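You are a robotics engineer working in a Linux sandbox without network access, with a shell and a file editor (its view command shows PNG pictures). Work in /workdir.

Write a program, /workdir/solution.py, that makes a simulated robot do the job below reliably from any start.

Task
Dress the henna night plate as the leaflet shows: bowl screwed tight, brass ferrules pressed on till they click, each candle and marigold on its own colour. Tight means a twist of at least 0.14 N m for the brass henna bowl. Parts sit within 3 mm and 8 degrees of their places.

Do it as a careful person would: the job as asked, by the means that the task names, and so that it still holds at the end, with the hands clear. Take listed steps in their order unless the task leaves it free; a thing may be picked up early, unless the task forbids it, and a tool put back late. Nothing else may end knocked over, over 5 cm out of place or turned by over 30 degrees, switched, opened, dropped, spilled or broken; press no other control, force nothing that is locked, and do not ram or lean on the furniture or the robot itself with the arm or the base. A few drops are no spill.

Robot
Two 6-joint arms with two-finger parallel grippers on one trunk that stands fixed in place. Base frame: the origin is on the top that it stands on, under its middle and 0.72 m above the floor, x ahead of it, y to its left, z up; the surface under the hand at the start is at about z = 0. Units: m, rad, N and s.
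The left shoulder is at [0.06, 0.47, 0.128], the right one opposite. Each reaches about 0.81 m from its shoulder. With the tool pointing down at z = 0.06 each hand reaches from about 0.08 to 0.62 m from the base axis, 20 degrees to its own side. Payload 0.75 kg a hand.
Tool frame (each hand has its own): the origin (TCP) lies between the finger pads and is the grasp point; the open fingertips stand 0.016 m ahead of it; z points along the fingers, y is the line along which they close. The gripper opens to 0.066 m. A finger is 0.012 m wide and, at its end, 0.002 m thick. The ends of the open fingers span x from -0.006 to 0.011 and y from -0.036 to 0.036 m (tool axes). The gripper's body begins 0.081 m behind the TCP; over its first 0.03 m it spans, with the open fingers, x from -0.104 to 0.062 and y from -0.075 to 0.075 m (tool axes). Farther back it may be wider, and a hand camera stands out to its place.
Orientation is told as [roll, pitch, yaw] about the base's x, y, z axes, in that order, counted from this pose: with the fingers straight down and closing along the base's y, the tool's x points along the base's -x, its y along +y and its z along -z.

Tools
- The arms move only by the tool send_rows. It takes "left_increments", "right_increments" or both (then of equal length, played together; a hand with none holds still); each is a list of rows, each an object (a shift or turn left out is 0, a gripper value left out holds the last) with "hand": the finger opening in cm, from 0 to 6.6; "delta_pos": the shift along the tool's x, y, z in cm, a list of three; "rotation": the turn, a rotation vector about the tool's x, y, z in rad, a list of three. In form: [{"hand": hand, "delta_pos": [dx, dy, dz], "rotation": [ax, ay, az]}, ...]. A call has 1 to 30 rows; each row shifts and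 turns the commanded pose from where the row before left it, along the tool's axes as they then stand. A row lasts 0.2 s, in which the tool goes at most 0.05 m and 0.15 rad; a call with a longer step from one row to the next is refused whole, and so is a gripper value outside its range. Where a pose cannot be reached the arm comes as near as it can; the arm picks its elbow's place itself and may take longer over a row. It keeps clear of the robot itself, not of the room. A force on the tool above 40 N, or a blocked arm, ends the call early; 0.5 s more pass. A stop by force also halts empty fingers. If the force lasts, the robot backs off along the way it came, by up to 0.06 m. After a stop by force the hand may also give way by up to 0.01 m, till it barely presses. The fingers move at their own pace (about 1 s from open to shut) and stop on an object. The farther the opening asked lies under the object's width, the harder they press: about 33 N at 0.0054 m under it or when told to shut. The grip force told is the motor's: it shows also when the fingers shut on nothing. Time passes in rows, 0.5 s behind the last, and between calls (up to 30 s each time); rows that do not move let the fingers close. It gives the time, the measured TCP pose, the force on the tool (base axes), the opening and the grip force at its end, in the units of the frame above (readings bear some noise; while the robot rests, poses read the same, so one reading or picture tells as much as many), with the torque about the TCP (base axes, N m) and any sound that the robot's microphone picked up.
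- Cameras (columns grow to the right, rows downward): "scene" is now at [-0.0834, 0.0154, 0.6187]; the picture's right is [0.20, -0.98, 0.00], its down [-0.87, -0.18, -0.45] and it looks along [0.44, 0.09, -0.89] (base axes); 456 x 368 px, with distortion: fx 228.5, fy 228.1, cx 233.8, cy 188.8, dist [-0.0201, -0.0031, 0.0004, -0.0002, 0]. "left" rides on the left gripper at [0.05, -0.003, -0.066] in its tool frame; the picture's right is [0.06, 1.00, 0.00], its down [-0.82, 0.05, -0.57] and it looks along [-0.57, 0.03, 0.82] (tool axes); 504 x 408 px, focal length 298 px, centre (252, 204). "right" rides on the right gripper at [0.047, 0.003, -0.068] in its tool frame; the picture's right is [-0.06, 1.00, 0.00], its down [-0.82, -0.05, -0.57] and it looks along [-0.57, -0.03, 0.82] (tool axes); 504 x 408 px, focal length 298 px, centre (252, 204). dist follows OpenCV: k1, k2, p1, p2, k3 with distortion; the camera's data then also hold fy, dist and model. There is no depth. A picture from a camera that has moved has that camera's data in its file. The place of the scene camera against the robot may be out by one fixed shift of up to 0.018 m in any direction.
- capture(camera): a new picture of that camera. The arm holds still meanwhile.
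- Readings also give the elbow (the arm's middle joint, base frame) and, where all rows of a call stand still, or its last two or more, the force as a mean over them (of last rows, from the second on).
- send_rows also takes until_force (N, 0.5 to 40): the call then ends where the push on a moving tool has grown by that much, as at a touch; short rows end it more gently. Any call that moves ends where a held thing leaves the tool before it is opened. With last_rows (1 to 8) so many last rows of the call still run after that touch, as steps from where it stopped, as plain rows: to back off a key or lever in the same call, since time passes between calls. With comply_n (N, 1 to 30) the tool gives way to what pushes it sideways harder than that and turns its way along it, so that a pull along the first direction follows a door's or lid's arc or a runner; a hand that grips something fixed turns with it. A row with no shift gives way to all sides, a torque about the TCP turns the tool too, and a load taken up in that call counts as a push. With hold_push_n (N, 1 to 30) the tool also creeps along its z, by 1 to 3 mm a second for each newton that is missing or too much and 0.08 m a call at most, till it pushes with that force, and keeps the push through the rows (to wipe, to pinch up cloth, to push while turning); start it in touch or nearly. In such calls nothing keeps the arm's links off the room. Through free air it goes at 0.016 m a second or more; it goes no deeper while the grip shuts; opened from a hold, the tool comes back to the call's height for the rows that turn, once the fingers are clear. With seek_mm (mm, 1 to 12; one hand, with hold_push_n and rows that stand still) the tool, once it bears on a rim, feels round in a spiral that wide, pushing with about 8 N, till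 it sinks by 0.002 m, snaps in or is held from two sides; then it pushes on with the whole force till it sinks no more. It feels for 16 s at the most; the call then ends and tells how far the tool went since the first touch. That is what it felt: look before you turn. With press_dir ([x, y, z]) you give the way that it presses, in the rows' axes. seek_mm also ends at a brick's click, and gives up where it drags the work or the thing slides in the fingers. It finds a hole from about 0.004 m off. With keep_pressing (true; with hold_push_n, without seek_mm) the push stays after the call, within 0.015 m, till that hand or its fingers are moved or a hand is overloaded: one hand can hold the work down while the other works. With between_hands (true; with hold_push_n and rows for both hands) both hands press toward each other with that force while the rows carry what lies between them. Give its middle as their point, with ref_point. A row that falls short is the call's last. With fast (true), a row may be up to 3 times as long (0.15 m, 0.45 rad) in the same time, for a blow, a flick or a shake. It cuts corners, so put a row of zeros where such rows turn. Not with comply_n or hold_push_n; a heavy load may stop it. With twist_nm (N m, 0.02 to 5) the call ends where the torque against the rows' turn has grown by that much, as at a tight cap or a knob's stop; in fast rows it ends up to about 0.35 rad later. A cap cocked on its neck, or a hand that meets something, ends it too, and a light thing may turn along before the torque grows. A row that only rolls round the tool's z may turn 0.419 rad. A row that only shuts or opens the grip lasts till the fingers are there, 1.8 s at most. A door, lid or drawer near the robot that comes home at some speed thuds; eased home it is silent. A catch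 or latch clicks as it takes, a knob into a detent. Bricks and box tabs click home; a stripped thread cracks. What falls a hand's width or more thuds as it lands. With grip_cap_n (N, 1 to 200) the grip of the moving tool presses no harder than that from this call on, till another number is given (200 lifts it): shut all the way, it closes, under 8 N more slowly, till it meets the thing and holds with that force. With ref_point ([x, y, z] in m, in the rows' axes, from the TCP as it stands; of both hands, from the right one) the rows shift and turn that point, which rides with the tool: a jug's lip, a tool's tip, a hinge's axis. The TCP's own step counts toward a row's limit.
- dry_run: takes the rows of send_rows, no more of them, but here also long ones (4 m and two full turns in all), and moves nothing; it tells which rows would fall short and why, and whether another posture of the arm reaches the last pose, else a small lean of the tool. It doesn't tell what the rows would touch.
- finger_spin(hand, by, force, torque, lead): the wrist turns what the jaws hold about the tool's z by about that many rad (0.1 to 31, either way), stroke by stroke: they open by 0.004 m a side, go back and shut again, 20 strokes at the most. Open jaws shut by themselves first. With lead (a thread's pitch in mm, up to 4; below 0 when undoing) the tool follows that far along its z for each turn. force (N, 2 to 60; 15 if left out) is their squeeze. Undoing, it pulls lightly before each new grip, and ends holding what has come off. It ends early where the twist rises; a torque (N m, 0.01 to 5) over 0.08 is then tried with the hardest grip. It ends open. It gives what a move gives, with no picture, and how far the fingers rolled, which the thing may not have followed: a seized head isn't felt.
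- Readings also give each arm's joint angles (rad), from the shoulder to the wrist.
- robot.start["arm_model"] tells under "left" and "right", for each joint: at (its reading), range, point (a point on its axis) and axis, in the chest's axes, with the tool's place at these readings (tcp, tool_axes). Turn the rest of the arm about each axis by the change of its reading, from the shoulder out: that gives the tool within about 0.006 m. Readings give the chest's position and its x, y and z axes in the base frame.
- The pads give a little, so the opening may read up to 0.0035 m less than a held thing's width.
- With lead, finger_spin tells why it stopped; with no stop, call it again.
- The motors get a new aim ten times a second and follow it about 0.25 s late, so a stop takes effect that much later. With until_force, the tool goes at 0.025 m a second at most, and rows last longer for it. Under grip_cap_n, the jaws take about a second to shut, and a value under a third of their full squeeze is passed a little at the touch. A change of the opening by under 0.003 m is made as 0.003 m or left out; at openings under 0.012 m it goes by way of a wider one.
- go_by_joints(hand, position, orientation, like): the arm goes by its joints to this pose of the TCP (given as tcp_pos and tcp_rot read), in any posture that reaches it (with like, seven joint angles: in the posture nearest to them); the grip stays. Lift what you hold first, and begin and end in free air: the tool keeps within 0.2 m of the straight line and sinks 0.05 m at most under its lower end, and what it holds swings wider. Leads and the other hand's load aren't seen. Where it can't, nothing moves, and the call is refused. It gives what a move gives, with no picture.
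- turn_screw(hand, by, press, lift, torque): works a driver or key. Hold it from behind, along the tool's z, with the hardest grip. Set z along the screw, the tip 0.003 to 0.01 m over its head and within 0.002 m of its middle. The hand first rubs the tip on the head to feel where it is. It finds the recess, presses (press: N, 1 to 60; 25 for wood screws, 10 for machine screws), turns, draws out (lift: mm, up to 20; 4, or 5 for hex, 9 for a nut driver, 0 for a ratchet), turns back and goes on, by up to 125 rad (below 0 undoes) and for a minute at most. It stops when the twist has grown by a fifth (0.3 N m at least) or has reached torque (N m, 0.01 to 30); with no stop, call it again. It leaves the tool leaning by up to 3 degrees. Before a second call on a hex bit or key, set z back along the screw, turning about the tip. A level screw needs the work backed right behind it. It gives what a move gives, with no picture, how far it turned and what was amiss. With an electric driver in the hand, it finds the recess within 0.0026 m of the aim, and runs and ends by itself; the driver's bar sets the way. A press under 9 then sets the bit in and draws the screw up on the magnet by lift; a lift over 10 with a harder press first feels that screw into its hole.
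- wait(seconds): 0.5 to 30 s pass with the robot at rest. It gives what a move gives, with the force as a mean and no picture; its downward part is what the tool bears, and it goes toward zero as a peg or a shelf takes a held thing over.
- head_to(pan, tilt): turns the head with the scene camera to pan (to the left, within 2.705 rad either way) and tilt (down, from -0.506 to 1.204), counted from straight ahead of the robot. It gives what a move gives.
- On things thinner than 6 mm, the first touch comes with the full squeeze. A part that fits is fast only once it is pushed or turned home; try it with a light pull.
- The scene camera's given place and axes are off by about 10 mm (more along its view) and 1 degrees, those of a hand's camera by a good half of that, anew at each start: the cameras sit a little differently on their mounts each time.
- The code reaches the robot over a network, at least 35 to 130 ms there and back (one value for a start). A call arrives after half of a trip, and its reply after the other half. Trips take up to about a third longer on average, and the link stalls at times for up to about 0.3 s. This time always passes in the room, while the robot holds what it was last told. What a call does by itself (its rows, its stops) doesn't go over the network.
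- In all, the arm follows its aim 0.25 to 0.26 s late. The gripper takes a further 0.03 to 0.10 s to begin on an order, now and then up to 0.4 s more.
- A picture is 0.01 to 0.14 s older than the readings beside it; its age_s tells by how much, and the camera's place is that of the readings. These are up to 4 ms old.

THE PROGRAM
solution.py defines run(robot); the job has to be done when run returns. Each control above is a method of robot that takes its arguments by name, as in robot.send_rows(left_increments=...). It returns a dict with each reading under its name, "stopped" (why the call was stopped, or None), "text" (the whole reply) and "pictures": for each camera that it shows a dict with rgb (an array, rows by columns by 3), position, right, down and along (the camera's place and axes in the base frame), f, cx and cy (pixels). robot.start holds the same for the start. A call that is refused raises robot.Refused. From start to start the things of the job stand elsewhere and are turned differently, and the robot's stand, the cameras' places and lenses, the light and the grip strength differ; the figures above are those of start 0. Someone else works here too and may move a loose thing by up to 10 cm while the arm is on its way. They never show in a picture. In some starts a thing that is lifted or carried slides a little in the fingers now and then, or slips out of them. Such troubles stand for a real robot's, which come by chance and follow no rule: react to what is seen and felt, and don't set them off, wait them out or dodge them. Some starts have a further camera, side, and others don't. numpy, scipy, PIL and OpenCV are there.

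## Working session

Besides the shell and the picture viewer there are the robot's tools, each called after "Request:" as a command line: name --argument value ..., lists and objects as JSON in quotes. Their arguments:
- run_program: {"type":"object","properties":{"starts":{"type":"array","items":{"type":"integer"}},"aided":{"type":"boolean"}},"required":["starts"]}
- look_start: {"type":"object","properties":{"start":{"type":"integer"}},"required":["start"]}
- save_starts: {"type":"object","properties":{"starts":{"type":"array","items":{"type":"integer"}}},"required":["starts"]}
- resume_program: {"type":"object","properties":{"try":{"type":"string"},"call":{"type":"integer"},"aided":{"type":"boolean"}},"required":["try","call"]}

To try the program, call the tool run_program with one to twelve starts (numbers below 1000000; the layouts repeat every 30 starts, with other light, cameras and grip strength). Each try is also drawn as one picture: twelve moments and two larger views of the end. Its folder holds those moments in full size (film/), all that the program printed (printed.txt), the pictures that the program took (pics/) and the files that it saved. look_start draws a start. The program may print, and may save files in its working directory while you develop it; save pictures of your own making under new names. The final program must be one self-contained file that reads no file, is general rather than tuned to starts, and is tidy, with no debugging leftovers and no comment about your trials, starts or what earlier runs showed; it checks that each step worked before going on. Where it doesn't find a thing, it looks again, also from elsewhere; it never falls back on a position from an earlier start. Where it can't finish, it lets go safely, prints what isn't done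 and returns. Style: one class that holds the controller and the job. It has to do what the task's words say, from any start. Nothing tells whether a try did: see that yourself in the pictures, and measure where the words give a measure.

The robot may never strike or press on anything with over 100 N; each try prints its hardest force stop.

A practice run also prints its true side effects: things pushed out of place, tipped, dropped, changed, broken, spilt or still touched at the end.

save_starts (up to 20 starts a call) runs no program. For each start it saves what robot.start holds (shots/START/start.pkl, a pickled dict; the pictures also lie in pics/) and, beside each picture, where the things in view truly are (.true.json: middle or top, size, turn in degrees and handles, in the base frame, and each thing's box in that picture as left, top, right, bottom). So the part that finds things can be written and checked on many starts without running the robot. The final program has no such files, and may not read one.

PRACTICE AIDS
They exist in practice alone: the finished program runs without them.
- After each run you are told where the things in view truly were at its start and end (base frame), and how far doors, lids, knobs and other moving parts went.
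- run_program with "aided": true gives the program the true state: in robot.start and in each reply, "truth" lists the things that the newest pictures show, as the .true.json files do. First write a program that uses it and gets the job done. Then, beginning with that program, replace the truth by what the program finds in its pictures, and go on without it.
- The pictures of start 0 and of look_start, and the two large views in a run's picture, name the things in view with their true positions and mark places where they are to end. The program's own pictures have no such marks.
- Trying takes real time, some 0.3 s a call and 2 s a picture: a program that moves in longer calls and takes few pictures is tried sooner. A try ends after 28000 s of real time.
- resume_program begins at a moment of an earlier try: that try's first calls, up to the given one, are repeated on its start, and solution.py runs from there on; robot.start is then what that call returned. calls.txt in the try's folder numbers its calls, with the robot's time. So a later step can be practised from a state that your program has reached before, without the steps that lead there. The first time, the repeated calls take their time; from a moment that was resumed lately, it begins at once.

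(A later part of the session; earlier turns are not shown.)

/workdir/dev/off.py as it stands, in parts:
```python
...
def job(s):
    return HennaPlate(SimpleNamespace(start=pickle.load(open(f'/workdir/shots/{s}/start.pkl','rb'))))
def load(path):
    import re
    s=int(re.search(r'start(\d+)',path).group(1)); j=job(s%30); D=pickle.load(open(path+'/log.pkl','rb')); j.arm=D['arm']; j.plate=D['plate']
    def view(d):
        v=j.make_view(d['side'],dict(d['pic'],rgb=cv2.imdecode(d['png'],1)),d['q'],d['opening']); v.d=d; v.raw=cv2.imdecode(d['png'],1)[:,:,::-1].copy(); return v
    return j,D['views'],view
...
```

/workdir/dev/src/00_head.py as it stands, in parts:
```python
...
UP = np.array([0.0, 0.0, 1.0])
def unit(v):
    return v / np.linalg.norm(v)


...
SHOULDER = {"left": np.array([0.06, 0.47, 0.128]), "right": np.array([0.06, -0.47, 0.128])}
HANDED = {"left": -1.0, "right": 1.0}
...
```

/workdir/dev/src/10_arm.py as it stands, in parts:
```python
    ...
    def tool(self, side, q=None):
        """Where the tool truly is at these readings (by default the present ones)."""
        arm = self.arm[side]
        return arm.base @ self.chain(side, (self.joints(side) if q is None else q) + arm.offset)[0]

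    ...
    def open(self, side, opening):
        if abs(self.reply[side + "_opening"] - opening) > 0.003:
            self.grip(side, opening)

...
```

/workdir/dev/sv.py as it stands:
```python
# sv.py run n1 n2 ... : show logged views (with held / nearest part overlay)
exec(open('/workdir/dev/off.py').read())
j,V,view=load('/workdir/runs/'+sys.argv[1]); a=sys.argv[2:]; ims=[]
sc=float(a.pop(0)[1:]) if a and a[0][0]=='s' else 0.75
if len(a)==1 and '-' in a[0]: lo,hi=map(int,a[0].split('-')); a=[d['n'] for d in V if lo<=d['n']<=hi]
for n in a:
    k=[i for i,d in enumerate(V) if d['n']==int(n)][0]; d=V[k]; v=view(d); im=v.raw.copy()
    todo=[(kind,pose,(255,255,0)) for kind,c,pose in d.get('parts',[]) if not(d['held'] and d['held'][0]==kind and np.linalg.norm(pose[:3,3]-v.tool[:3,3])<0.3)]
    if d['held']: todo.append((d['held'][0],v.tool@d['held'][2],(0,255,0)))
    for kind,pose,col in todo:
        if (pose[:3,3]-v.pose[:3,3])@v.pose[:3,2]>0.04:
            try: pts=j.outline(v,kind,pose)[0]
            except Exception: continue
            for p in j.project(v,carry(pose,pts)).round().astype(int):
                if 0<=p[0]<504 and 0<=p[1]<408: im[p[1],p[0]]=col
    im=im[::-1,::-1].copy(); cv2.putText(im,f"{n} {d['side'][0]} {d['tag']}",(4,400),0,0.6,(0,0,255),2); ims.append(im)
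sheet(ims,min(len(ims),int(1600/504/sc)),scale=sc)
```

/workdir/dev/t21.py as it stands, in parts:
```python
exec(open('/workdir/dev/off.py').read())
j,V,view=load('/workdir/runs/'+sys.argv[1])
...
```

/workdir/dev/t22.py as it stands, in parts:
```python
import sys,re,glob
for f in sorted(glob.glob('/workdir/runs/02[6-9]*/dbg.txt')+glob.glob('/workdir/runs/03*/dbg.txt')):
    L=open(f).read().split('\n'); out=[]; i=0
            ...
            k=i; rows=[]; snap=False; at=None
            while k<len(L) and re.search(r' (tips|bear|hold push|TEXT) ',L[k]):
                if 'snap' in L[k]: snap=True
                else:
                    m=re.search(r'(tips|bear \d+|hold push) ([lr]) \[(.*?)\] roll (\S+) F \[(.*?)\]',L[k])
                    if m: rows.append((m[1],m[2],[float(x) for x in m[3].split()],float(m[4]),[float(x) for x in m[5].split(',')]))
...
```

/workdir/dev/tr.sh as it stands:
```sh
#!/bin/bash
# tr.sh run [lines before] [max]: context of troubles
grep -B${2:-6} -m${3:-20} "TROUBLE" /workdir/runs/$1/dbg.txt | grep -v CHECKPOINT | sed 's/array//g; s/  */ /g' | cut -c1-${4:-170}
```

```bash
cd /workdir && cat runs/0{29,30}*/dbg.txt | grep -o "heard[^']*" | sort | uniq -c; cat > dev/t23.py <<'E'
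exec(open('/workdir/dev/off.py').read())
import re
rows_all=[]
for f in sorted(glob.glob('/workdir/runs/029*/dbg.txt')+glob.glob('/workdir/runs/03*/dbg.txt')):
    L=open(f).read().split('\n'); i=0
    D=pickle.load(open(f.replace('dbg.txt','log.pkl'),'rb')); j=job(0); j.arm=D['arm']; M={m['n']:m for m in D['moves']}; V=D['views']
    while i<len(L):
        if ' tips ' in L[i]:
            k=i; rows=[]; snap=False; n0=int(L[i].split()[0][1:])
            while k<len(L) and re.search(r' (tips|bear|hold push|TEXT) ',L[k]):
                if 'snap' in L[k]: snap=True
                else:
                    m=re.search(r'(tips|bear \d+|hold push) ([lr]) \[(.*?)\] roll (\S+) F \[(.*?)\]',L[k])
                    if m: rows.append((m[1],m[2],np.array([float(x) for x in m[3].split()]),float(m[4]),np.array([float(x) for x in m[5].split(',')])))
                k+=1
            m=M[n0]; T=j.tool(m['side'],m['q1']); goal=j.tool(m['side'],m['goal'])
            rows=[r for r in rows if r[0]!='hold push']
            b=rows[-2][2]; c=rows[-1][2]; d=b-1000*goal[:3,3]; rad=unit((T[:3,3]-SHOULDER[m['side']])*[1,1,0]); R=np.array([rad,np.cross(UP,rad)*HANDED[m['side']]])
            Fm=np.mean([r[4] for r in rows[4:]],0)
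            print(f.split('/')[-2],m['side'][0],rows[-1][0],snap,'off tool',np.round((d@T[:3,:3])[:2],1),'rad',np.round(R@d,1),'jump tool',np.round(((c-b)@T[:3,:3])[:2],1),'rad',np.round(R@(c-b),1),'F rad',np.round(R@Fm,1),'z',b[2],'reach %.2f'%np.linalg.norm((T[:3,3]-SHOULDER[m['side']])[:2])); i=k
        else: i+=1
    del D,V
E
python3 dev/t23.py
```

```text
     55 heard: snap
029_start0 l bear 19 True off tool [-0.1  0.2] rad [ 0.2 -0.1] jump tool [0.6 0.1] rad [-0.3 -0.5] F rad [-3.4 -0. ] z 43.9 reach 0.42
029_start0 l bear 16 True off tool [-0.8 -0.2] rad [ 0.7 -0.5] jump tool [1.8 0. ] rad [-1.2  1.3] F rad [-7.7  0.2] z 43.5 reach 0.53
029_start0 l bear 26 True off tool [0.9 0.4] rad [ 1.  -0.1] jump tool [ 0.3 -0.4] rad [ 0.  -0.5] F rad [-3.1  0.4] z 43.9 reach 0.49
029_start0 r bear 40 False off tool [-2.  -1.5] rad [ 2.3 -0.9] jump tool [ 0.1 -0. ] rad [-0.1 -0.1] F rad [-2.7  0.1] z 44.8 reach 0.56
029_start0 r bear 64 False off tool [1.7 0.2] rad [-1.8 -0.3] jump tool [0.5 0.2] rad [-0.5  0. ] F rad [-2.4 -0.4] z 30.0 reach 0.56
029_start0 r bear 26 True off tool [-0.  -0.4] rad [ 0.1 -0.3] jump tool [ 0.7 -0.2] rad [-0.6 -0.4] F rad [-3.7 -0.6] z 44.0 reach 0.56
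029_start2 r bear 22 True off tool [-0.5  0.8] rad [0.9 0.1] jump tool [ 1.1 -0.3] rad [-0.9  0.6] F rad [-1.9  0.5] z 44.0 reach 0.52
029_start2 r bear 22 True off tool [-0.4 -0.7] rad [ 0.8 -0.1] jump tool [ 1.  -0.2] rad [-0.5 -0.9] F rad [-1.7  0.1] z 44.4 reach 0.54
029_start2 l bear 22 True off tool [-0.   0.2] rad [ 0.1 -0.1] jump tool [ 0.5 -0.1] rad [-0.5 -0.1] F rad [-4.8 -0.3] z 44.0 reach 0.34
029_start2 l bear 26 True off tool [0.6 0.3] rad [ 0.7 -0.1] jump tool [0.1 0.1] rad [ 0.1 -0. ] F rad [-2.2  0.2] z 44.3 reach 0.39
029_start5 l bear 22 True off tool [0.2 0.9] rad [ 0.9 -0. ] jump tool [ 1.1 -0.7] rad [-0.3 -1.2] F rad [-2.7 -0.5] z 43.8 reach 0.42
029_start5 l bear 22 True off tool [ 0.7 -1.4] rad [ 1.5 -0.3] jump tool [0.8 1.2] rad [-0.5  1.3] F rad [-1.7  0.3] z 43.8 reach 0.45
029_start5 l bear 47 False off tool [-1.1 -0.4] rad [ 1.2 -0.1] jump tool [ 0.1 -0.1] rad [-0.1  0.1] F rad [-1.5  0.2] z 44.1 reach 0.35
029_start5 l bear 22 True off tool [-0.8 -0.1] rad [ 0.7 -0.2] jump tool [ 1.6 -0.3] rad [-1.3  0.9] F rad [-2.4  0.4] z 44.1 reach 0.34
029_start5 l bear 26 True off tool [0.7 0. ] rad [ 0.6 -0.2] jump tool [0.2 0.3] rad [0.3 0.2] F rad [-1.8 -0.2] z 44.1 reach 0.51
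029_start6 l bear 26 True off tool [ 0.8 -0.6] rad [0.7 0.7] jump tool [0.5 0.3] rad [-0.3  0.5] F rad [-2.2 -0. ] z 43.7 reach 0.43
029_start6 l bear 22 True off tool [-1.   0.5] rad [ 1.1 -0.4] jump tool [ 1.5 -0.7] rad [-1.5  0.6] F rad [-0.9 -0.3] z 43.1 reach 0.49
029_start6 r bear 22 True off tool [ 1.5 -0. ] rad [ 1.2 -0.8] jump tool [-0.  -0.2] rad [0.1 0.2] F rad [-0.  -0.1] z 44.0 reach 0.54
029_start6 r bear 26 True off tool [-0.   0.9] rad [0.9 0.2] jump tool [ 0.9 -0.5] rad [-0.7  0.8] F rad [-3.8 -0.6] z 43.8 reach 0.48
029_start7 r bear 30 True off tool [-0.5  0.8] rad [0.9 0.1] jump tool [ 1.8 -0.8] rad [-1.7  0.8] F rad [-2.6  0.3] z 42.9 reach 0.42
029_start7 r bear 33 True off tool [0.4 0.1] rad [-0.1 -0.4] jump tool [ 0.4 -0. ] rad [ 0.  -0.4] F rad [-1.   0.2] z 42.8 reach 0.45
029_start7 l bear 36 True off tool [-0.9  1.2] rad [1.2 0.9] jump tool [0. 0.] rad [0. 0.] F rad [-0.4 -0.5] z 43.2 reach 0.48
029_start7 l bear 26 True off tool [-0.1 -0.7] rad [0.7 0.1] jump tool [0.9 0.5] rad [-0.7  0.8] F rad [-3.8  1.2] z 43.6 reach 0.43
029_start9 r bear 33 True off tool [-1.7 -0.6] rad [ 1.7 -0.7] jump tool [2.3 0.5] rad [-2.2  0.7] F rad [-2.1  0.3] z 44.4 reach 0.47
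029_start9 r bear 22 True off tool [-0.2 -1.8] rad [1.8 0.4] jump tool [1. 1.] rad [-0.9 -1.1] F rad [-3.9 -0.2] z 44.0 reach 0.53
029_start9 l bear 26 True off tool [-0.2 -0.3] rad [ 0.4 -0. ] jump tool [ 1.2 -0.2] rad [-0.6  1. ] F rad [-1.7  0.2] z 43.6 reach 0.43
029_start9 l bear 30 True off tool [0.6 0.7] rad [0.9 0.2] jump tool [ 0.2 -0.1] rad [ 0.  -0.2] F rad [-2.5 -0.3] z 43.6 reach 0.48
030_start10 r bear 22 True off tool [-1.5 -0.2] rad [1.  1.2] jump tool [ 2.3 -0.1] rad [-1.2 -2. ] F rad [-1.7 -0.6] z 43.2 reach 0.46
030_start10 r bear 19 True off tool [0.4 0.4] rad [ 0.2 -0.5] jump tool [ 0.7 -0.2] rad [ 0.7 -0. ] F rad [-1.9  0. ] z 43.8 reach 0.52
030_start10 l bear 26 True off tool [ 0.5 -1. ] rad [1.  0.4] jump tool [0.8 0.5] rad [-0.5  0.8] F rad [-3.5  0.5] z 43.9 reach 0.42
030_start10 l bear 26 True off tool [0.4 0.5] rad [0.5 0.1] jump tool [ 0.6 -0.4] rad [ 0.2 -0.7] F rad [-3.1 -0.2] z 43.9 reach 0.46
030_start11 r bear 22 True off tool [-0.1  0.5] rad [0.1 0.4] jump tool [ 0.7 -0.2] rad [-0.7 -0. ] F rad [-0.8 -0.2] z 44.8 reach 0.57
030_start11 l bear 30 True off tool [-0.   1.1] rad [ 1.  -0.5] jump tool [ 0.5 -0.6] rad [-0.7 -0.2] F rad [-3.2  0.4] z 43.8 reach 0.43
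030_start11 l bear 30 True off tool [-1.  -1.6] rad [1.8 0.6] jump tool [1.4 0.9] rad [-1.7  0.2] F rad [-2.8 -0.4] z 43.5 reach 0.34
030_start11 l bear 19 True off tool [-0.8 -0.7] rad [1.1 0.1] jump tool [0.6 0.2] rad [-0.6  0.2] F rad [-3.9  0.2] z 44.3 reach 0.51
030_start12 r bear 22 True off tool [-0.5 -0.1] rad [0.4 0.1] jump tool [ 1.1 -0.3] rad [-0.8 -0.7] F rad [-4.   0.2] z 43.7 reach 0.48
030_start12 r bear 26 True off tool [ 0.8 -0.5] rad [ 0.9 -0.2] jump tool [0.3 0.2] rad [ 0.1 -0.3] F rad [-0.7  0.1] z 44.2 reach 0.52
030_start12 l bear 26 True off tool [ 0.3 -0.3] rad [0.3 0.3] jump tool [ 1.5 -0. ] rad [-0.3  1.5] F rad [-2.3  0.5] z 44.2 reach 0.38
030_start12 l bear 22 True off tool [1.  0.2] rad [ 0.9 -0.4] jump tool [ 0.2 -0.2] rad [ 0.  -0.2] F rad [-2.6  0.1] z 44.2 reach 0.44
030_start13 r bear 22 True off tool [0.  0.7] rad [ 0.7 -0. ] jump tool [ 1.3 -0.3] rad [-0.3  1.3] F rad [-3.2  0.5] z 43.6 reach 0.44
030_start13 r bear 36 True off tool [-1.3 -0.8] rad [ 1.4 -0.5] jump tool [1.7 1. ] rad [-1.9  0.5] F rad [-2.5  0.1] z 43.0 reach 0.49
030_start13 l bear 26 True off tool [-1.  -1.4] rad [ 1.7 -0.2] jump tool [1.8 0.8] rad [-1.6  1.2] F rad [-2.9  0. ] z 42.8 reach 0.44
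030_start13 l bear 26 True off tool [0.8 0.2] rad [ 0.8 -0.3] jump tool [ 0.2 -0.2] rad [ 0.  -0.2] F rad [-2.4 -0.8] z 43.8 reach 0.50
030_start14 r bear 30 True off tool [-0.6 -0.9] rad [0.9 0.6] jump tool [1.7 0.2] rad [-0.3 -1.6] F rad [1.  0.2] z 42.4 reach 0.47
030_start14 r bear 26 True off tool [ 1.  -0.4] rad [1. 0.] jump tool [0.2 0.2] rad [ 0.1 -0.3] F rad [-2.6  0.2] z 42.9 reach 0.53
030_start14 l bear 26 True off tool [-0.5 -1.3] rad [ 1.3 -0.3] jump tool [1.8 0.6] rad [-0.9  1.7] F rad [-1.9  0.1] z 43.0 reach 0.43
030_start14 l bear 22 True off tool [ 0.7 -0.3] rad [ 0.3 -0.7] jump tool [0.3 0.4] rad [0.5 0.1] F rad [-2.4  0. ] z 43.4 reach 0.48
030_start15 r bear 22 True off tool [-0.1  0.4] rad [0.3 0.2] jump tool [ 1.  -0.2] rad [-0.7  0.8] F rad [-4.   0.4] z 44.3 reach 0.49
030_start15 r bear 50 False off tool [-1.  -1.1] rad [ 1.5 -0. ] jump tool [-0.2 -0.3] rad [ 0.4 -0.1] F rad [-5.4 -0.2] z 43.8 reach 0.54
030_start15 l bear 50 True off tool [-1.  -1.8] rad [2.  0.5] jump tool [1.8 1.1] rad [-2.1  0.6] F rad [-0.4 -0. ] z 42.5 reach 0.36
030_start15 l bear 22 True off tool [1.  1.1] rad [ 1.3 -0.7] jump tool [ 0.3 -0.6] rad [-0.5 -0.5] F rad [-2.7 -0.4] z 44.0 reach 0.40
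030_start16 l bear 19 True off tool [-0.2 -0.7] rad [0.7 0.3] jump tool [1.1 0.1] rad [-0.7  0.8] F rad [-2.9  0.7] z 44.3 reach 0.43
030_start16 l bear 22 True off tool [-1.1  1.7] rad [ 2.  -0.1] jump tool [ 1.  -0.2] rad [-0.8 -0.6] F rad [-5.  -0.7] z 43.9 reach 0.49
030_start16 l bear 22 True off tool [-0.7  0.4] rad [0.7 0.1] jump tool [ 0.8 -0.3] rad [-0.8 -0.2] F rad [-5.7 -0.3] z 43.6 reach 0.54
030_start16 r bear 22 True off tool [-0.6 -0.3] rad [ 0.6 -0.2] jump tool [ 0.6 -0. ] rad [-0.6 -0.2] F rad [-6.4  0.6] z 43.9 reach 0.49
030_start8 r bear 26 True off tool [ 1.2 -0.5] rad [ 1.1 -0.6] jump tool [-0.6  0.2] rad [-0.5  0.4] F rad [-1.4 -0.5] z 43.8 reach 0.43
030_start8 r bear 30 True off tool [ 0.5 -0.5] rad [-0.3 -0.6] jump tool [0.4 0.3] rad [-0.4  0.1] F rad [-2.8 -0.4] z 43.8 reach 0.44
030_start8 l bear 19 True off tool [-0.8  2.6] rad [ 2.7 -0.2] jump tool [ 1.  -0.4] rad [-0.7 -0.7] F rad [-3.9 -0.1] z 44.1 reach 0.43
030_start8 l bear 26 True off tool [ 1.5 -0.4] rad [ 1.4 -0.7] jump tool [-0.3  0.3] rad [-0.3  0.3] F rad [-1.1 -0.1] z 44.2 reach 0.51
```

```bash
cd /workdir && dev/tr.sh 030_start11 8 3 170; dev/tr.sh 030_start10 8 4 170
```

```text
#484 t811 held ferrule [4.5 0.3 8.8] [-0.769 0.019 -0.64 ] q 0.69 op 0.0255
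#487 t819 held ferrule [ 4.3 0.3 10.4] [-0.792 0.019 -0.61 ] q 0.78 op 0.0255
#488 t821 near l foot [164.6 -20.3 3.7] roll -2.22 F [-2.7, 3.2, 0.5] M [-0.02, -0.07, 0.01] op 0.0255 32.8 
#489 t823 down l foot [163.7 -21.2 -0.9] roll -2.23 F [-1.3, 3.9, 5.0] M [0.02, -0.13, 0.02] op 0.0255 33.4 
#496 t839 inspect ferrule brass [ 0.1639 -0.0211 0.0161] -> [ 0.164 -0.0213 0.0172] [-0.0013 -0.0015 1. ] q 0.51 ([0.163, -0.019, 0.017], -22.0, 0)
#496 t839 openness [-0.39 0.6 ] 1.21
#496 t839 plan ferrule brass ('left', np.int64(0), False) 0.5 None
#500 t851 standing ferrule [ 0. -0.2 0.3] [-0.0038 -0.0051 1. ] q 0.07 col 0.00 low 0.0005
#500 t851 TROUBLE the ferrule isn't where it was
--
#533 t903 z5.5 rel [0.8 0.8 5.6] [ 0.1 -0.1] F [1.8, -1.8, 3.4] 
#534 t904 z3.2 rel [0.7 0.7 4.1] [ 0.1 -0.1] F [2.5, -4.9, 3.4] 
#535 t904 z0.8 rel [1.1 1. 2.5] [ 0.1 -0.2] F [1.1, -1.2, 4.5] 
#536 t904 held ferrule [3.2 0.2 7.6] [ 0.017 -0. -1. ] q 0.27 op 0.0257
#536 t904 plate [-0.4 0.2 0.1] moved 0.5 9
#536 t904 sunk rel [0.7 0.5 2.7] [0.3 0.1] F [1.1, -1.2, 4.5] 
#540 t910 plate [ 0.1 -0.2 -0.4] moved 0.5 20
#540 t910 standing ferrule [-0.4 0.3 0.8] [0.0073 0.0037 1. ] q 0.21 col 0.37 low 0.0058
#540 t910 TROUBLE the ferrule isn't on its stud
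#462 t762 standing marigold [-0.1 -0.4 0.9] [-0.0108 -0.0036 0.9999] q 0.57 col 0.86 low 0.0070
#462 t762 seated marigold [ 0.2 -0.3 0.9] [-0.6 -0.2]
#467 t770 inspect marigold pink [0.1105 0.2324 0.0258] -> [0.1096 0.2321 0.0252] [-0.0017 -0.0002 1. ] q 0.46 ([0.111, 0.231, 0.018], -156.0, 0)
#467 t770 plan marigold pink ('right', np.int64(40), False) 0.54 None
#472 t785 standing marigold [0.4 0.1 0.4] [0.0006 0.0007 1. ] q 0.74 col 0.81 low 0.0007
#475 t789 at r [109.3 231.4 31. ] roll 0.39 F [0.7, 19.3, -3.9] M [0.11, 0.0, 0.04] op 0.0478 0.1 
#476 t792 shut r [108.1 230.2 31.8] roll 0.39 F [0.2, 4.2, -3.6] M [0.13, 0.04, 0.05] op 0.0 25.8 
#476 t792 TROUBLE the fingers missed the marigold
#482 t807 inspect marigold pink [0.1101 0.2323 0.0257] -> [0.1107 0.2348 0.0159] [ 0.9418 0.0342 -0.3343] q 0.02 ([0.105, 0.255, 0.012], -129.0, 56)
#486 t812 inspect marigold pink [0.1081 0.2566 0.0162] -> [0.107 0.2557 0.0165] [-0.4228 -0.6435 0.6381] q 0.30 ([0.105, 0.255, 0.012], -129.0, 56)
#486 t812 plan marigold pink ('left', np.int64(40), False) 0.76 None
#489 t815 standing marigold [-0.4 0.2 0.5] [-0.4245 -0.6451 0.6353] q 0.20 col 0.25 low -0.0010
#489 t815 TROUBLE the marigold isn't where it was
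--
#550 t892 seated marigold [-0.3 -0.4 0.4] [-0.3 0.4]
#555 t898 inspect marigold pink [0.107 0.2557 0.0165] -> [0.1078 0.2557 0.0168] [ 0.0577 -0.765 0.6415] q 0.35 ([0.105, 0.255, 0.012], -129.0, 56)
#555 t898 plan marigold pink ('left', np.int64(40), False) 0.75 None
#558 t904 standing marigold [ 0.8 -3.1 -5.4] [ 0.0049 -0.7213 0.6926] q 0.29 col 0.40 low -0.0078
#561 t908 at l [108.7 249.1 16.9] roll -0.13 F [3.1, -5.6, -1.1] M [-0.14, 0.02, 0.03] op 0.0478 0.0 
#562 t910 shut l [107.2 249.5 16.9] roll -0.13 F [1.1, -4.6, -0.3] M [-0.22, -0.08, -0.03] op 0.0345 15.8 
#564 t911 held marigold [ 0.6 -0.2 4.3] [-0.711 -0.01 -0.703] q 0.16 op 0.0345
#564 t911 TROUBLE the marigold isn't properly in the hand
```

```bash
cd /workdir && python3 dev/sv.py 030_start10 s0.75 467 472 482 486 489 555 558 564; cp dev/a.png dev/b.png; python3 dev/sv.py 030_start11 s0.75 496 500 536 540; sed -n '/^#564 /,/^#620 /p' runs/030_start10/dbg.txt | cut -c1-170 | head -30
```

```text
#564 t911 held marigold [ 0.6 -0.2  4.3] [-0.711 -0.01  -0.703] q 0.16 op 0.0345
#564 t911 TROUBLE the marigold isn't properly in the hand
#564 t911 CHECKPOINT trouble
#568 t919 held marigold [0.9 0.  3.3] [-0.723 -0.    -0.691] q 0.23 op 0.0345
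#570 t921 held marigold [1.2 0.1 4.7] [-0.749 -0.002 -0.663] q 0.23 op 0.0345
#571 t922 near l foot [ 99.5 123.9   4.8] roll 2.32 F [-0.7, -1.6, 2.8] M [0.1, -0.12, 0.13] op 0.0338 13.5 
#572 t924 down l foot [100.3 123.6  -2.5] roll 2.34 F [-1.6, -0.8, 2.7] M [0.09, -0.15, 0.18] op 0.0338 13.8 
#580 t934 inspect marigold pink [0.1002 0.1235 0.0225] -> [0.0953 0.1232 0.0142] [ 0.0005  0.9397 -0.342 ] q 0.17 ([0.092, 0.116, 0.016], -144.0, 84)
#584 t939 inspect marigold pink [0.0867 0.1235 0.0156] -> [0.0865 0.1232 0.0162] [-0.5373  0.8354  0.1156] q 0.55 ([0.092, 0.116, 0.016], -144.0, 84)
#584 t939 plan marigold pink ('left', np.int64(40), False) 1.0 None
#588 t949 standing marigold [ 0.2 -2.3 -3.4] [-0.5448  0.8317  0.107 ] q 0.66 col 0.81 low -0.0037
#590 t952 at l [ 83.5 125.   15. ] roll -0.81 F [-2.8, -6.0, -4.5] M [-0.03, -0.08, 0.12] op 0.0478 0.1 
#591 t954 shut l [ 84.1 125.   15.7] roll -0.80 F [0.1, -3.7, 1.0] M [0.07, 0.17, -0.13] op 0.0302 12.9 
#593 t955 held marigold [3.  0.1 2.7] [-0.634 -0.004 -0.773] q 0.70 op 0.0302
#596 t963 held marigold [3.3 0.1 1.9] [-0.625 -0.004 -0.781] q 0.68 op 0.0302
#596 t963 no plate 7
#598 t966 plate [-0.4  0.2 -0.2] moved 0.8 33
#600 t970 held marigold [3.1 0.1 2.3] [-0.635 -0.004 -0.772] q 0.63 op 0.0302
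#600 t970 no plate 7
#602 t972 over rel [ 0.  -0.7 24. ] [-0.1  0.1] F [-6.7, 8.4, 1.3] 
#603 t972 held marigold [3.1 0.1 2.3] [-0.631 -0.004 -0.776] q 0.56 op 0.0302
#603 t972 plate [ 0.8 -0.3  0.1] moved 0.9 8
#604 t973 over rel [ 0.2 -0.2 20.4] [-0.   0.1] F [0.9, -0.7, 3.4] 
#605 t974 z17.6 rel [ 0.3 -0.2 17.5] [0.1 0. ] F [1.1, -1.2, 4.4] 
#606 t974 z14.8 rel [ 0.2 -0.1 15.2] [0.1 0.1] F [0.2, -1.5, 3.6] 
#607 t975 z12.0 rel [ 0.2 -0.3 11.7] [ 0.1 -0. ] F [-0.5, -1.0, 2.7] 
#608 t976 z8.3 rel [ 0.2 -0.3  7.7] [ 0.2 -0. ] F [0.0, -0.2, 3.3] 
#609 t977 z4.9 rel [ 0.2 -0.4  5.5] [0.2 0.1] F [0.7, -1.6, 3.7] 
#610 t978 z1.5 rel [ 0.1 -0.5  2.5] [0.3 0. ] F [-0.2, 1.6, 4.9] 
#611 t978 held marigold [1.2 0.1 4.1] [-0.758 -0.003 -0.653] q 0.53 op 0.0302
```

View /workdir/dev/b.png

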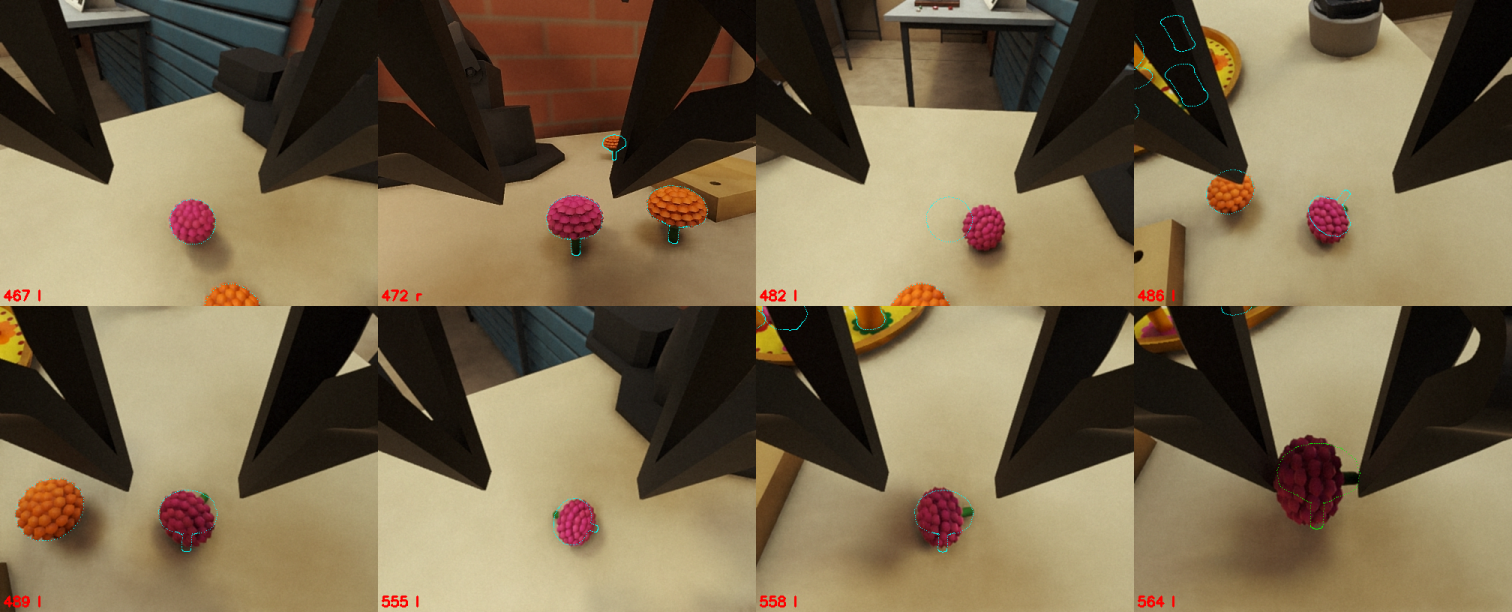

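View /workdir/dev/a.png

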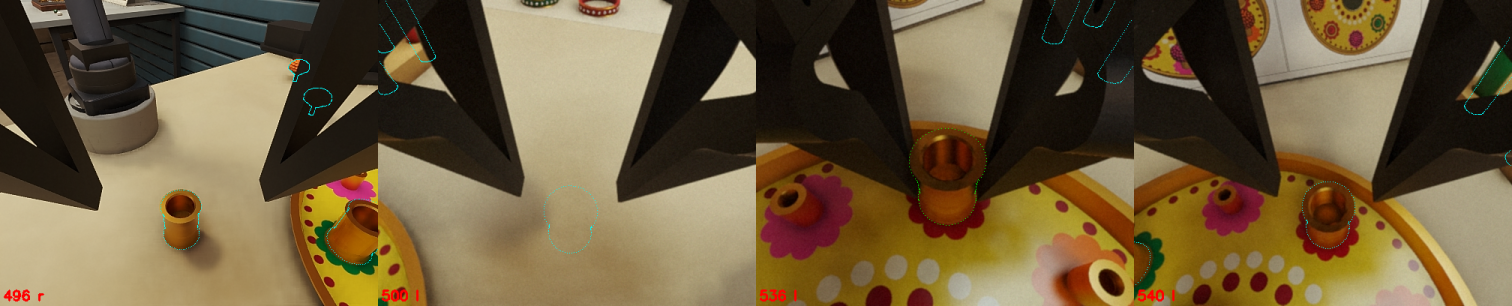

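```bash
cd /workdir && cat dev/src/01_col.py dev/src/24_find.py dev/src/46_locate.py
```

```text
# Hue from and to (degrees), least saturation and greatest brightness, with the table top counted as white.
HUES = {"yellow": (44, 75, 0.45, 999), "green": (95, 190, 0.28, 999), "pink": (285, 338, 0.3, 999),
        "red": (339, 371, 0.5, 999), "orange": (9, 29, 0.6, 999), "brass": (26, 50, 0.6, 999), "henna": (48, 95, 0.15, 120),
        "stem": (66, 175, 0.25, 170)}
ALIKE = {"pink": ("pink",), "red": ("red",), "orange": ("orange",), "brass": ("orange",), "green": ("green",),
         "stem": ("green",), "henna": ()}


def shape(profile, painted, heart, grip, rests):
    """A turned part: its (radius, height) outline in mm from the foot up, the pieces that are not of its own
    colour, the heights of its bulk and of the grip on it, and the tilts (degrees) at which it comes to rest."""
    profile = np.array(profile) / 1000
    return SimpleNamespace(profile=profile, painted=painted, heart=heart / 1000, grip=grip / 1000,
                           rests=np.radians(rests),
                           length=profile[-1, 1], radius=profile[:, 0].max())


SHAPES = {
    "bowl": shape([(0, 0), (18.7, 0), (18.8, 3.1), (9, 8), (9, 14), (23.6, 23.9), (28.2, 32.6), (28.4, 45.8), (27, 45.8),
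                   (0, 45.8)], {8: "henna"}, 34, 41, (0, 74, 170)),
    "ferrule": shape([(0, 0), (13.8, 0), (13.7, 1.5), (12.35, 5), (12.35, 30), (13.8, 33.9), (0, 33.9)], {}, 17, 17, (0, 90, 180)),
    "marigold": shape([(0, 0), (2.7, 0), (2.8, 11.2), (7.3, 14.2), (10.4, 16.9), (16, 20.6), (16.6, 25.4), (14.6, 30.2),
                       (9.8, 33.8), (4.9, 35.4), (0, 35.4)], dict.fromkeys(range(4), "stem"), 25, 24, (0, 52, 84, 108, 131, 155, 180)),
    "candle": shape([(0, 0), (8.7, 0), (8.7, 69.7), (3.1, 78.3), (0, 78.3)], {}, 40, 55, (0, 90)),
}
BOWL_RIM = 0.0265 * circle(80) + 0.0458 * UP
PART_BALLS = {"bowl": [(0, 0, 8, 10)] + [(*(15 * p[:2]), 37, 15) for p in circle(8)] + [(*(14 * p[:2]), 4, 6) for p in circle(6)],
              "ferrule": [(0, 0, 17, 13)] + [(*(7.5 * p[:2]), z, 7.5) for p in circle(6) for z in (6, 28)],
              "marigold": [(0, 0, 3, 3.5), (0, 0, 10, 4)] + [(*(7 * p[:2]), 25, 10.5) for p in circle(6)],
              "candle": [(0, 0, z, 9.5) for z in (8, 20, 32, 44, 56, 68, 76)]}
PARTS = (("bowl", "brass", 1), ("ferrule", "brass", 4), ("marigold", "pink", 2), ("marigold", "orange", 2),
         ("candle", "green", 2), ("candle", "red", 2))

# The leaflet leans back from its front edge; its printed plates (to the left, up the sheet, two radii) mark it.
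LEAFLET_LEAN, LEAFLET_SIZE = 0.49, (0.42, 0.305)
PRINTS = np.array([(152, 195, 45, 32), (-49, 191, 45, 32), (-149, 191, 45, 32), (152, 47, 45, 32), (25, 64, 69, 48),
                   (-126, 69, 52, 52)]) / 1000
BLOCK_SIZE, BLOCK_HEIGHT = 0.1, 0.02
CELL = 0.004
TABLE = np.stack(np.meshgrid(np.arange(-0.08, 0.72, CELL), np.arange(-0.52, 0.64, CELL), [0.0], indexing="ij"), -1)[:, :, 0]
SURE = {"bowl": 0.16, "ferrule": 0.2, "marigold": 0.27, "candle": 0.25}

    # ------------------------------------------------------------------ finding things

    def telling(self, view, colour):
        """Mask of the pixels in which this colour would betray a part: not the fingers, the leaflet or like paint."""
        if colour not in view.telling:
            known = np.zeros(view.value.shape, np.uint8)
            if self.leaflet is not None and colour != "henna":
                corners = [[0, y, z] for y in np.linspace(-0.5, 0.5, 8) for z in np.linspace(0.04, 1, 6)]
                self.paint(known, view, carry(self.leaflet, np.array(corners) * (0, *LEAFLET_SIZE)))
            for place, painted in zip(FLOWERS, FLOWER_COLOURS):
                if painted in ALIKE[colour]:
                    self.paint(known, view, carry(self.plate, place + 0.022 * RING))
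                if painted in ("pink", "orange") and colour in ("brass", "orange"):
                    self.paint(known, view, carry(self.plate, place + np.r_[0.009 * RING, 0.009 * RING + 0.018 * UP]))
            for a, b in zip(RING, np.roll(RING, 1, 0)) if colour in ("brass", "orange") else ():
                self.paint(known, view, carry(self.plate, np.array([r * p + z * UP for p in (a, b) for r, z in RIM])))
            view.telling[colour] = view.free & (known == 0)
        return view.telling[colour]

    def mosaic(self, views, points, layers):
        """Sums over the pictures, at these points, of the images that `layers` gives for each."""
        total = 0
        for view in views:
            near = np.linalg.norm(points - view.pose[:3, 3], axis=-1) < 0.56
            total = total + self.sample(np.dstack(layers(view)), self.project(view, points)) * near[..., None]
        return np.moveaxis(total, -1, 0)

    def find_leaflet(self, views):
        """The leaflet's pose, from the printed plates on its white sheet."""
        rings = np.array([[[0, y + s * a * p[0], z + s * b * p[1]] for y, z, a, b in PRINTS for p in circle(8, 0.4)]
                          for s in (0.72, 1.22)])
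        best, steps = np.array([0.5, 0.08, 0.0]), np.array([0.008, 0.008, 0.05])
        for counts in ((13, 32, 3), (3, 3, 3)):
            xs, ys, yaws = (b + s * np.arange(-n, n + 1) for b, s, n in zip(best, steps, counts))
            places = np.array([[x, y, 0] for x in xs for y in ys])
            scores = []
            for yaw in yaws:
                points = places[:, None] + (rings @ (rz(yaw) @ ry(LEAFLET_LEAN)).T)[:, None]
                colour, seen = self.mosaic(views, points, lambda v: [np.minimum(v.saturation, 0.55) * v.free, v.free])
                mean = colour / (seen + 1e-3)
                scores.append(((mean[0] - mean[1]) * np.minimum(seen.min(0), 2)).mean(1))
            i, k = np.unravel_index(np.argmax(scores), np.shape(scores))
            best, steps = np.r_[places[k, :2], yaws[i]], steps / 3
        return frame([*best[:2], 0], rz(best[2]) @ ry(LEAFLET_LEAN)) if np.max(scores) > 0.2 else None

    def find_blocks(self, views):
        """The middles of the two wooden blocks, from their edges against the paler table."""
        colour, seen = self.mosaic(views, TABLE + BLOCK_HEIGHT * UP, lambda v: [np.minimum(v.saturation, 0.5) * v.free, v.free])
        mean, half = colour / (seen + 1e-3), round(BLOCK_SIZE / CELL / 2)
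        sides = []
        for axis, size in ((0, (2 * half - 3, 3)), (1, (3, 2 * half - 3))):
            strip = cv2.blur(mean, size)
            sides += [np.roll(strip, s * (half - 2), axis) - np.roll(strip, s * (half + 4), axis) for s in (-1, 1)]
        score = np.sort(np.clip(sides, -0.1, 0.25), 0)[:3].mean(0) + 0.2 * np.mean(sides, 0)
        score[(np.linalg.norm(TABLE - self.plate[:3, 3], axis=2) < PLATE_RADIUS + 0.04) | (TABLE[..., 0] > 0.5)
              | (cv2.erode(seen, np.ones((2 * half, 2 * half))) < 0.5)] = 0
        blocks = []
        while len(blocks) < 2 and score.max() > 0.08:
            blocks.append(TABLE.reshape(-1, 3)[score.argmax()])
            score[np.abs(TABLE - blocks[-1]).max(2) < BLOCK_SIZE] = 0
        return blocks

    def spots(self, views, part, near=None, within=0.0):
        """Points of the table over which the pictures agree on a patch of the part's colours, likeliest first."""
        form, colours = SHAPES[part.kind], set(self.colours_of(part))

        def layers(view):
            telling = self.telling(view, part.colour)
            return [sum(self.coloured(view, colour) for colour in these) * telling
                    for these in (colours, colours - {"stem"})] + [telling]

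        size = 2 * round(0.75 * form.radius / CELL) + 1
        disc = cv2.getStructuringElement(cv2.MORPH_ELLIPSE, (size, size)).astype(np.float32)
        found = []
        for height in (form.heart, form.radius) if part.kind == "candle" else (form.heart,):
            every, own, seen = (cv2.filter2D(x, -1, disc / disc.sum()) for x in self.mosaic(views, TABLE + height * UP, layers))
            share = cv2.GaussianBlur(np.minimum(every, 4 * own) / (seen + 0.3), (0, 0), 1.0)
            peak = (share > 0.3) & (share >= cv2.dilate(share, np.ones((7, 7))))
            if near is not None:
                peak &= np.linalg.norm((TABLE - near)[..., :2], axis=2) < within
            found += zip(share[peak], TABLE[peak])
        return [at for _, at in sorted(found, key=lambda item: -item[0])]

    def floor(self, kind, at):
        """Height of what a part rests on at this point."""
        if np.linalg.norm(at[:2] - self.plate[:2, 3]) < PLATE_RADIUS - 0.01:
            placed = any(np.linalg.norm((self.seat(place)[:3, 3] - at)[:2]) < 0.007 for place in PLACES if place.kind == kind)
            return FACE_HEIGHT + placed * BOTTOM[kind]
        return BLOCK_HEIGHT if kind != "candle" and self.on_block(at) else 0.0

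    def recognise(self, views, part, at):
        """The pose near `at` in which the part fits the pictures best, and how well it does (0 to 1)."""
        form = SHAPES[part.kind]
        at = np.r_[at[:2], self.floor(part.kind, at)]
        standing = self.resting(part.kind, at)

        def worth(view):
            ahead = (at - view.pose[:3, 3]) @ view.pose[:3, 2] > 0.05
            return self.match(view, part, standing)[0] if ahead else 0

        views = [view for area, view in sorted(zip(map(worth, views), views), key=lambda item: -item[0]) if area > 60]
        views = [view for view in views if view.side == views[0].side][:3]
        if not views:
            return standing, 0.0

        def gain(pose):
            return sum(2 * right - area for area, right in (self.match(view, part, pose) for view in views))

        fits = []
        for tilt in form.rests:
            lying = 0.1 < tilt < 3.1
            guesses = [self.resting(part.kind, at, tilt, heading) for heading in np.arange(12 if lying else 1) * np.pi / 6]

            def prior(pose):
                leaning = np.arccos(np.clip(pose[2, 2], -1, 1)) - tilt if lying else pose[:2, 2]
                loose = lying and part.kind == "marigold"
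                return np.r_[(self.lowest(part.kind, pose) - at[2]) / 0.002, leaning / (0.1 if loose else 0.015)]

            for guess in sorted(guesses, key=gain)[-3 if part.kind == "ferrule" else -1:]:
                pose, on_edge = self.fit_part(views, part, guess, prior, (12, 6, 3, 1.5))
                area, right = np.sum([self.match(view, part, pose) for view in views], 0)
                fits.append((2 * right - area + (on_edge + (0 if tilt else 0.05)) * area, pose, on_edge * right / (area + 1)))
        _, pose, quality = max(fits, key=lambda item: item[0])
        return pose, quality

    def openness(self, view, pose):
        """Evidence that a ferrule's wide mouth is at its top (above 0) rather than at its foot (below 0)."""
        length = SHAPES["ferrule"].length
        top = (view.pose[:3, 3] - pose[:3, 3]) @ pose[:3, 2] > length / 2
        end, sign = pose[:3, 3] + top * length * pose[:3, 2], 1 if top else -1
        offset = view.pose[:3, 3] - end
        across = 0.018 * view.focal * sign * (offset @ pose[:3, 2]) / (offset @ offset)
        pixels = self.project(view, end + np.array([0.0015, 0.0062, 0.012])[:, None, None] * (RING @ pose[:3, :3].T))
        if across < 9 or self.sample(view.free, pixels).mean() < 0.9:
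            return 0.0
        middle, between, rim = np.log(np.median(self.sample(view.value, pixels), axis=1) + 5)
        return sign * np.clip((rim - between) - (between - middle), -0.6, 0.6) * min(across / 20, 1)

    # ------------------------------------------------------------------ finding one part again

    @staticmethod
    def nearer(at):
        return min(SIDES, key=lambda side: np.linalg.norm(at - SHOULDER[side]))

    def close_views(self, side, part):
        """Slanting pictures of a part from near by and from two sides; those of a ferrule look into its ends."""
        self.park(OTHER[side])
        self.open(side, OPEN)
        middle, views = self.middle(part.kind, part.pose), []
        postures = self.viewpoints(side, middle, 0.17) + self.viewpoints(side, middle, 0.23)
        eyes = np.array([carry(self.tool(side, q), self.arm[side].mount[:3, 3]) for q in postures]).reshape(-1, 3)
        distances = np.linalg.norm(eyes - middle, axis=1)
        ways = (eyes - middle) / distances[:, None]
        worth = 0.8 * np.minimum(np.hypot(*ways.T[:2]), 0.55) - 3 * distances
        if part.kind == "ferrule":
            worth += np.abs(ways @ part.pose[:3, 2])
        while len(views) < 2 and np.isfinite(worth).any():
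            best = np.argmax(worth - 0.07 * np.abs(np.array(postures) - self.joints(side)).sum(1))
            seen = self.visit(side, [postures[best]])
            worth[np.linalg.norm(ways - ways[best], axis=1) < (0.5 if seen else 0.01)] = -np.inf
            views += seen
        return views

    def inspect(self, part):
        """Measure a loose part from near by; False if it isn't there."""
        at = self.middle(part.kind, part.pose)
        views = self.close_views(self.nearer(at), part)
        pose, quality = self.recognise(views, part, at)
        self.say("inspect", part.kind, part.colour, at, "->", self.middle(part.kind, pose), pose[:3, 2], "q %.2f" % quality, self.true(part.kind, at))
        if quality < SURE[part.kind]:
            self.assign(views, [part], at, 0.12)
            return False
        if part.kind == "ferrule":
            kept = pose[:3, 2] @ part.pose[:3, 2]
            evidence = sum(self.openness(view, pose) for view in views) + (abs(kept) > 0.9) * kept * part.mouth
            self.say("openness", np.round([self.openness(view, pose) for view in views], 2), round(evidence, 2))
            part.mouth = min(abs(evidence), 1.0)
            if evidence < 0:
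                pose = pose @ frame(SHAPES["ferrule"].length * UP, DOWN)
        part.pose = pose
        return True

    def locate(self, part):
        """Make sure of a loose part's pose. One that has gone is looked for round about, then all over the table."""
        last = None if part.pose is None else self.middle(part.kind, part.pose)
        for attempt in range(5):
            if part.pose is None and last is not None and attempt < 2:
                points = TABLE[::5, ::5].reshape(-1, 3)
                views = self.sweep(self.nearer(last), points[np.linalg.norm((points - last)[:, :2], axis=1) < 0.14], 0.28, 4)
                self.assign(views, [part], last, 0.2)
            if part.pose is None:
                self.assign(self.sweep_table(), [part])
            if part.pose is not None and self.inspect(part):
                return
        raise Trouble(f"the {part.colour} {part.kind} is nowhere to be seen")
```

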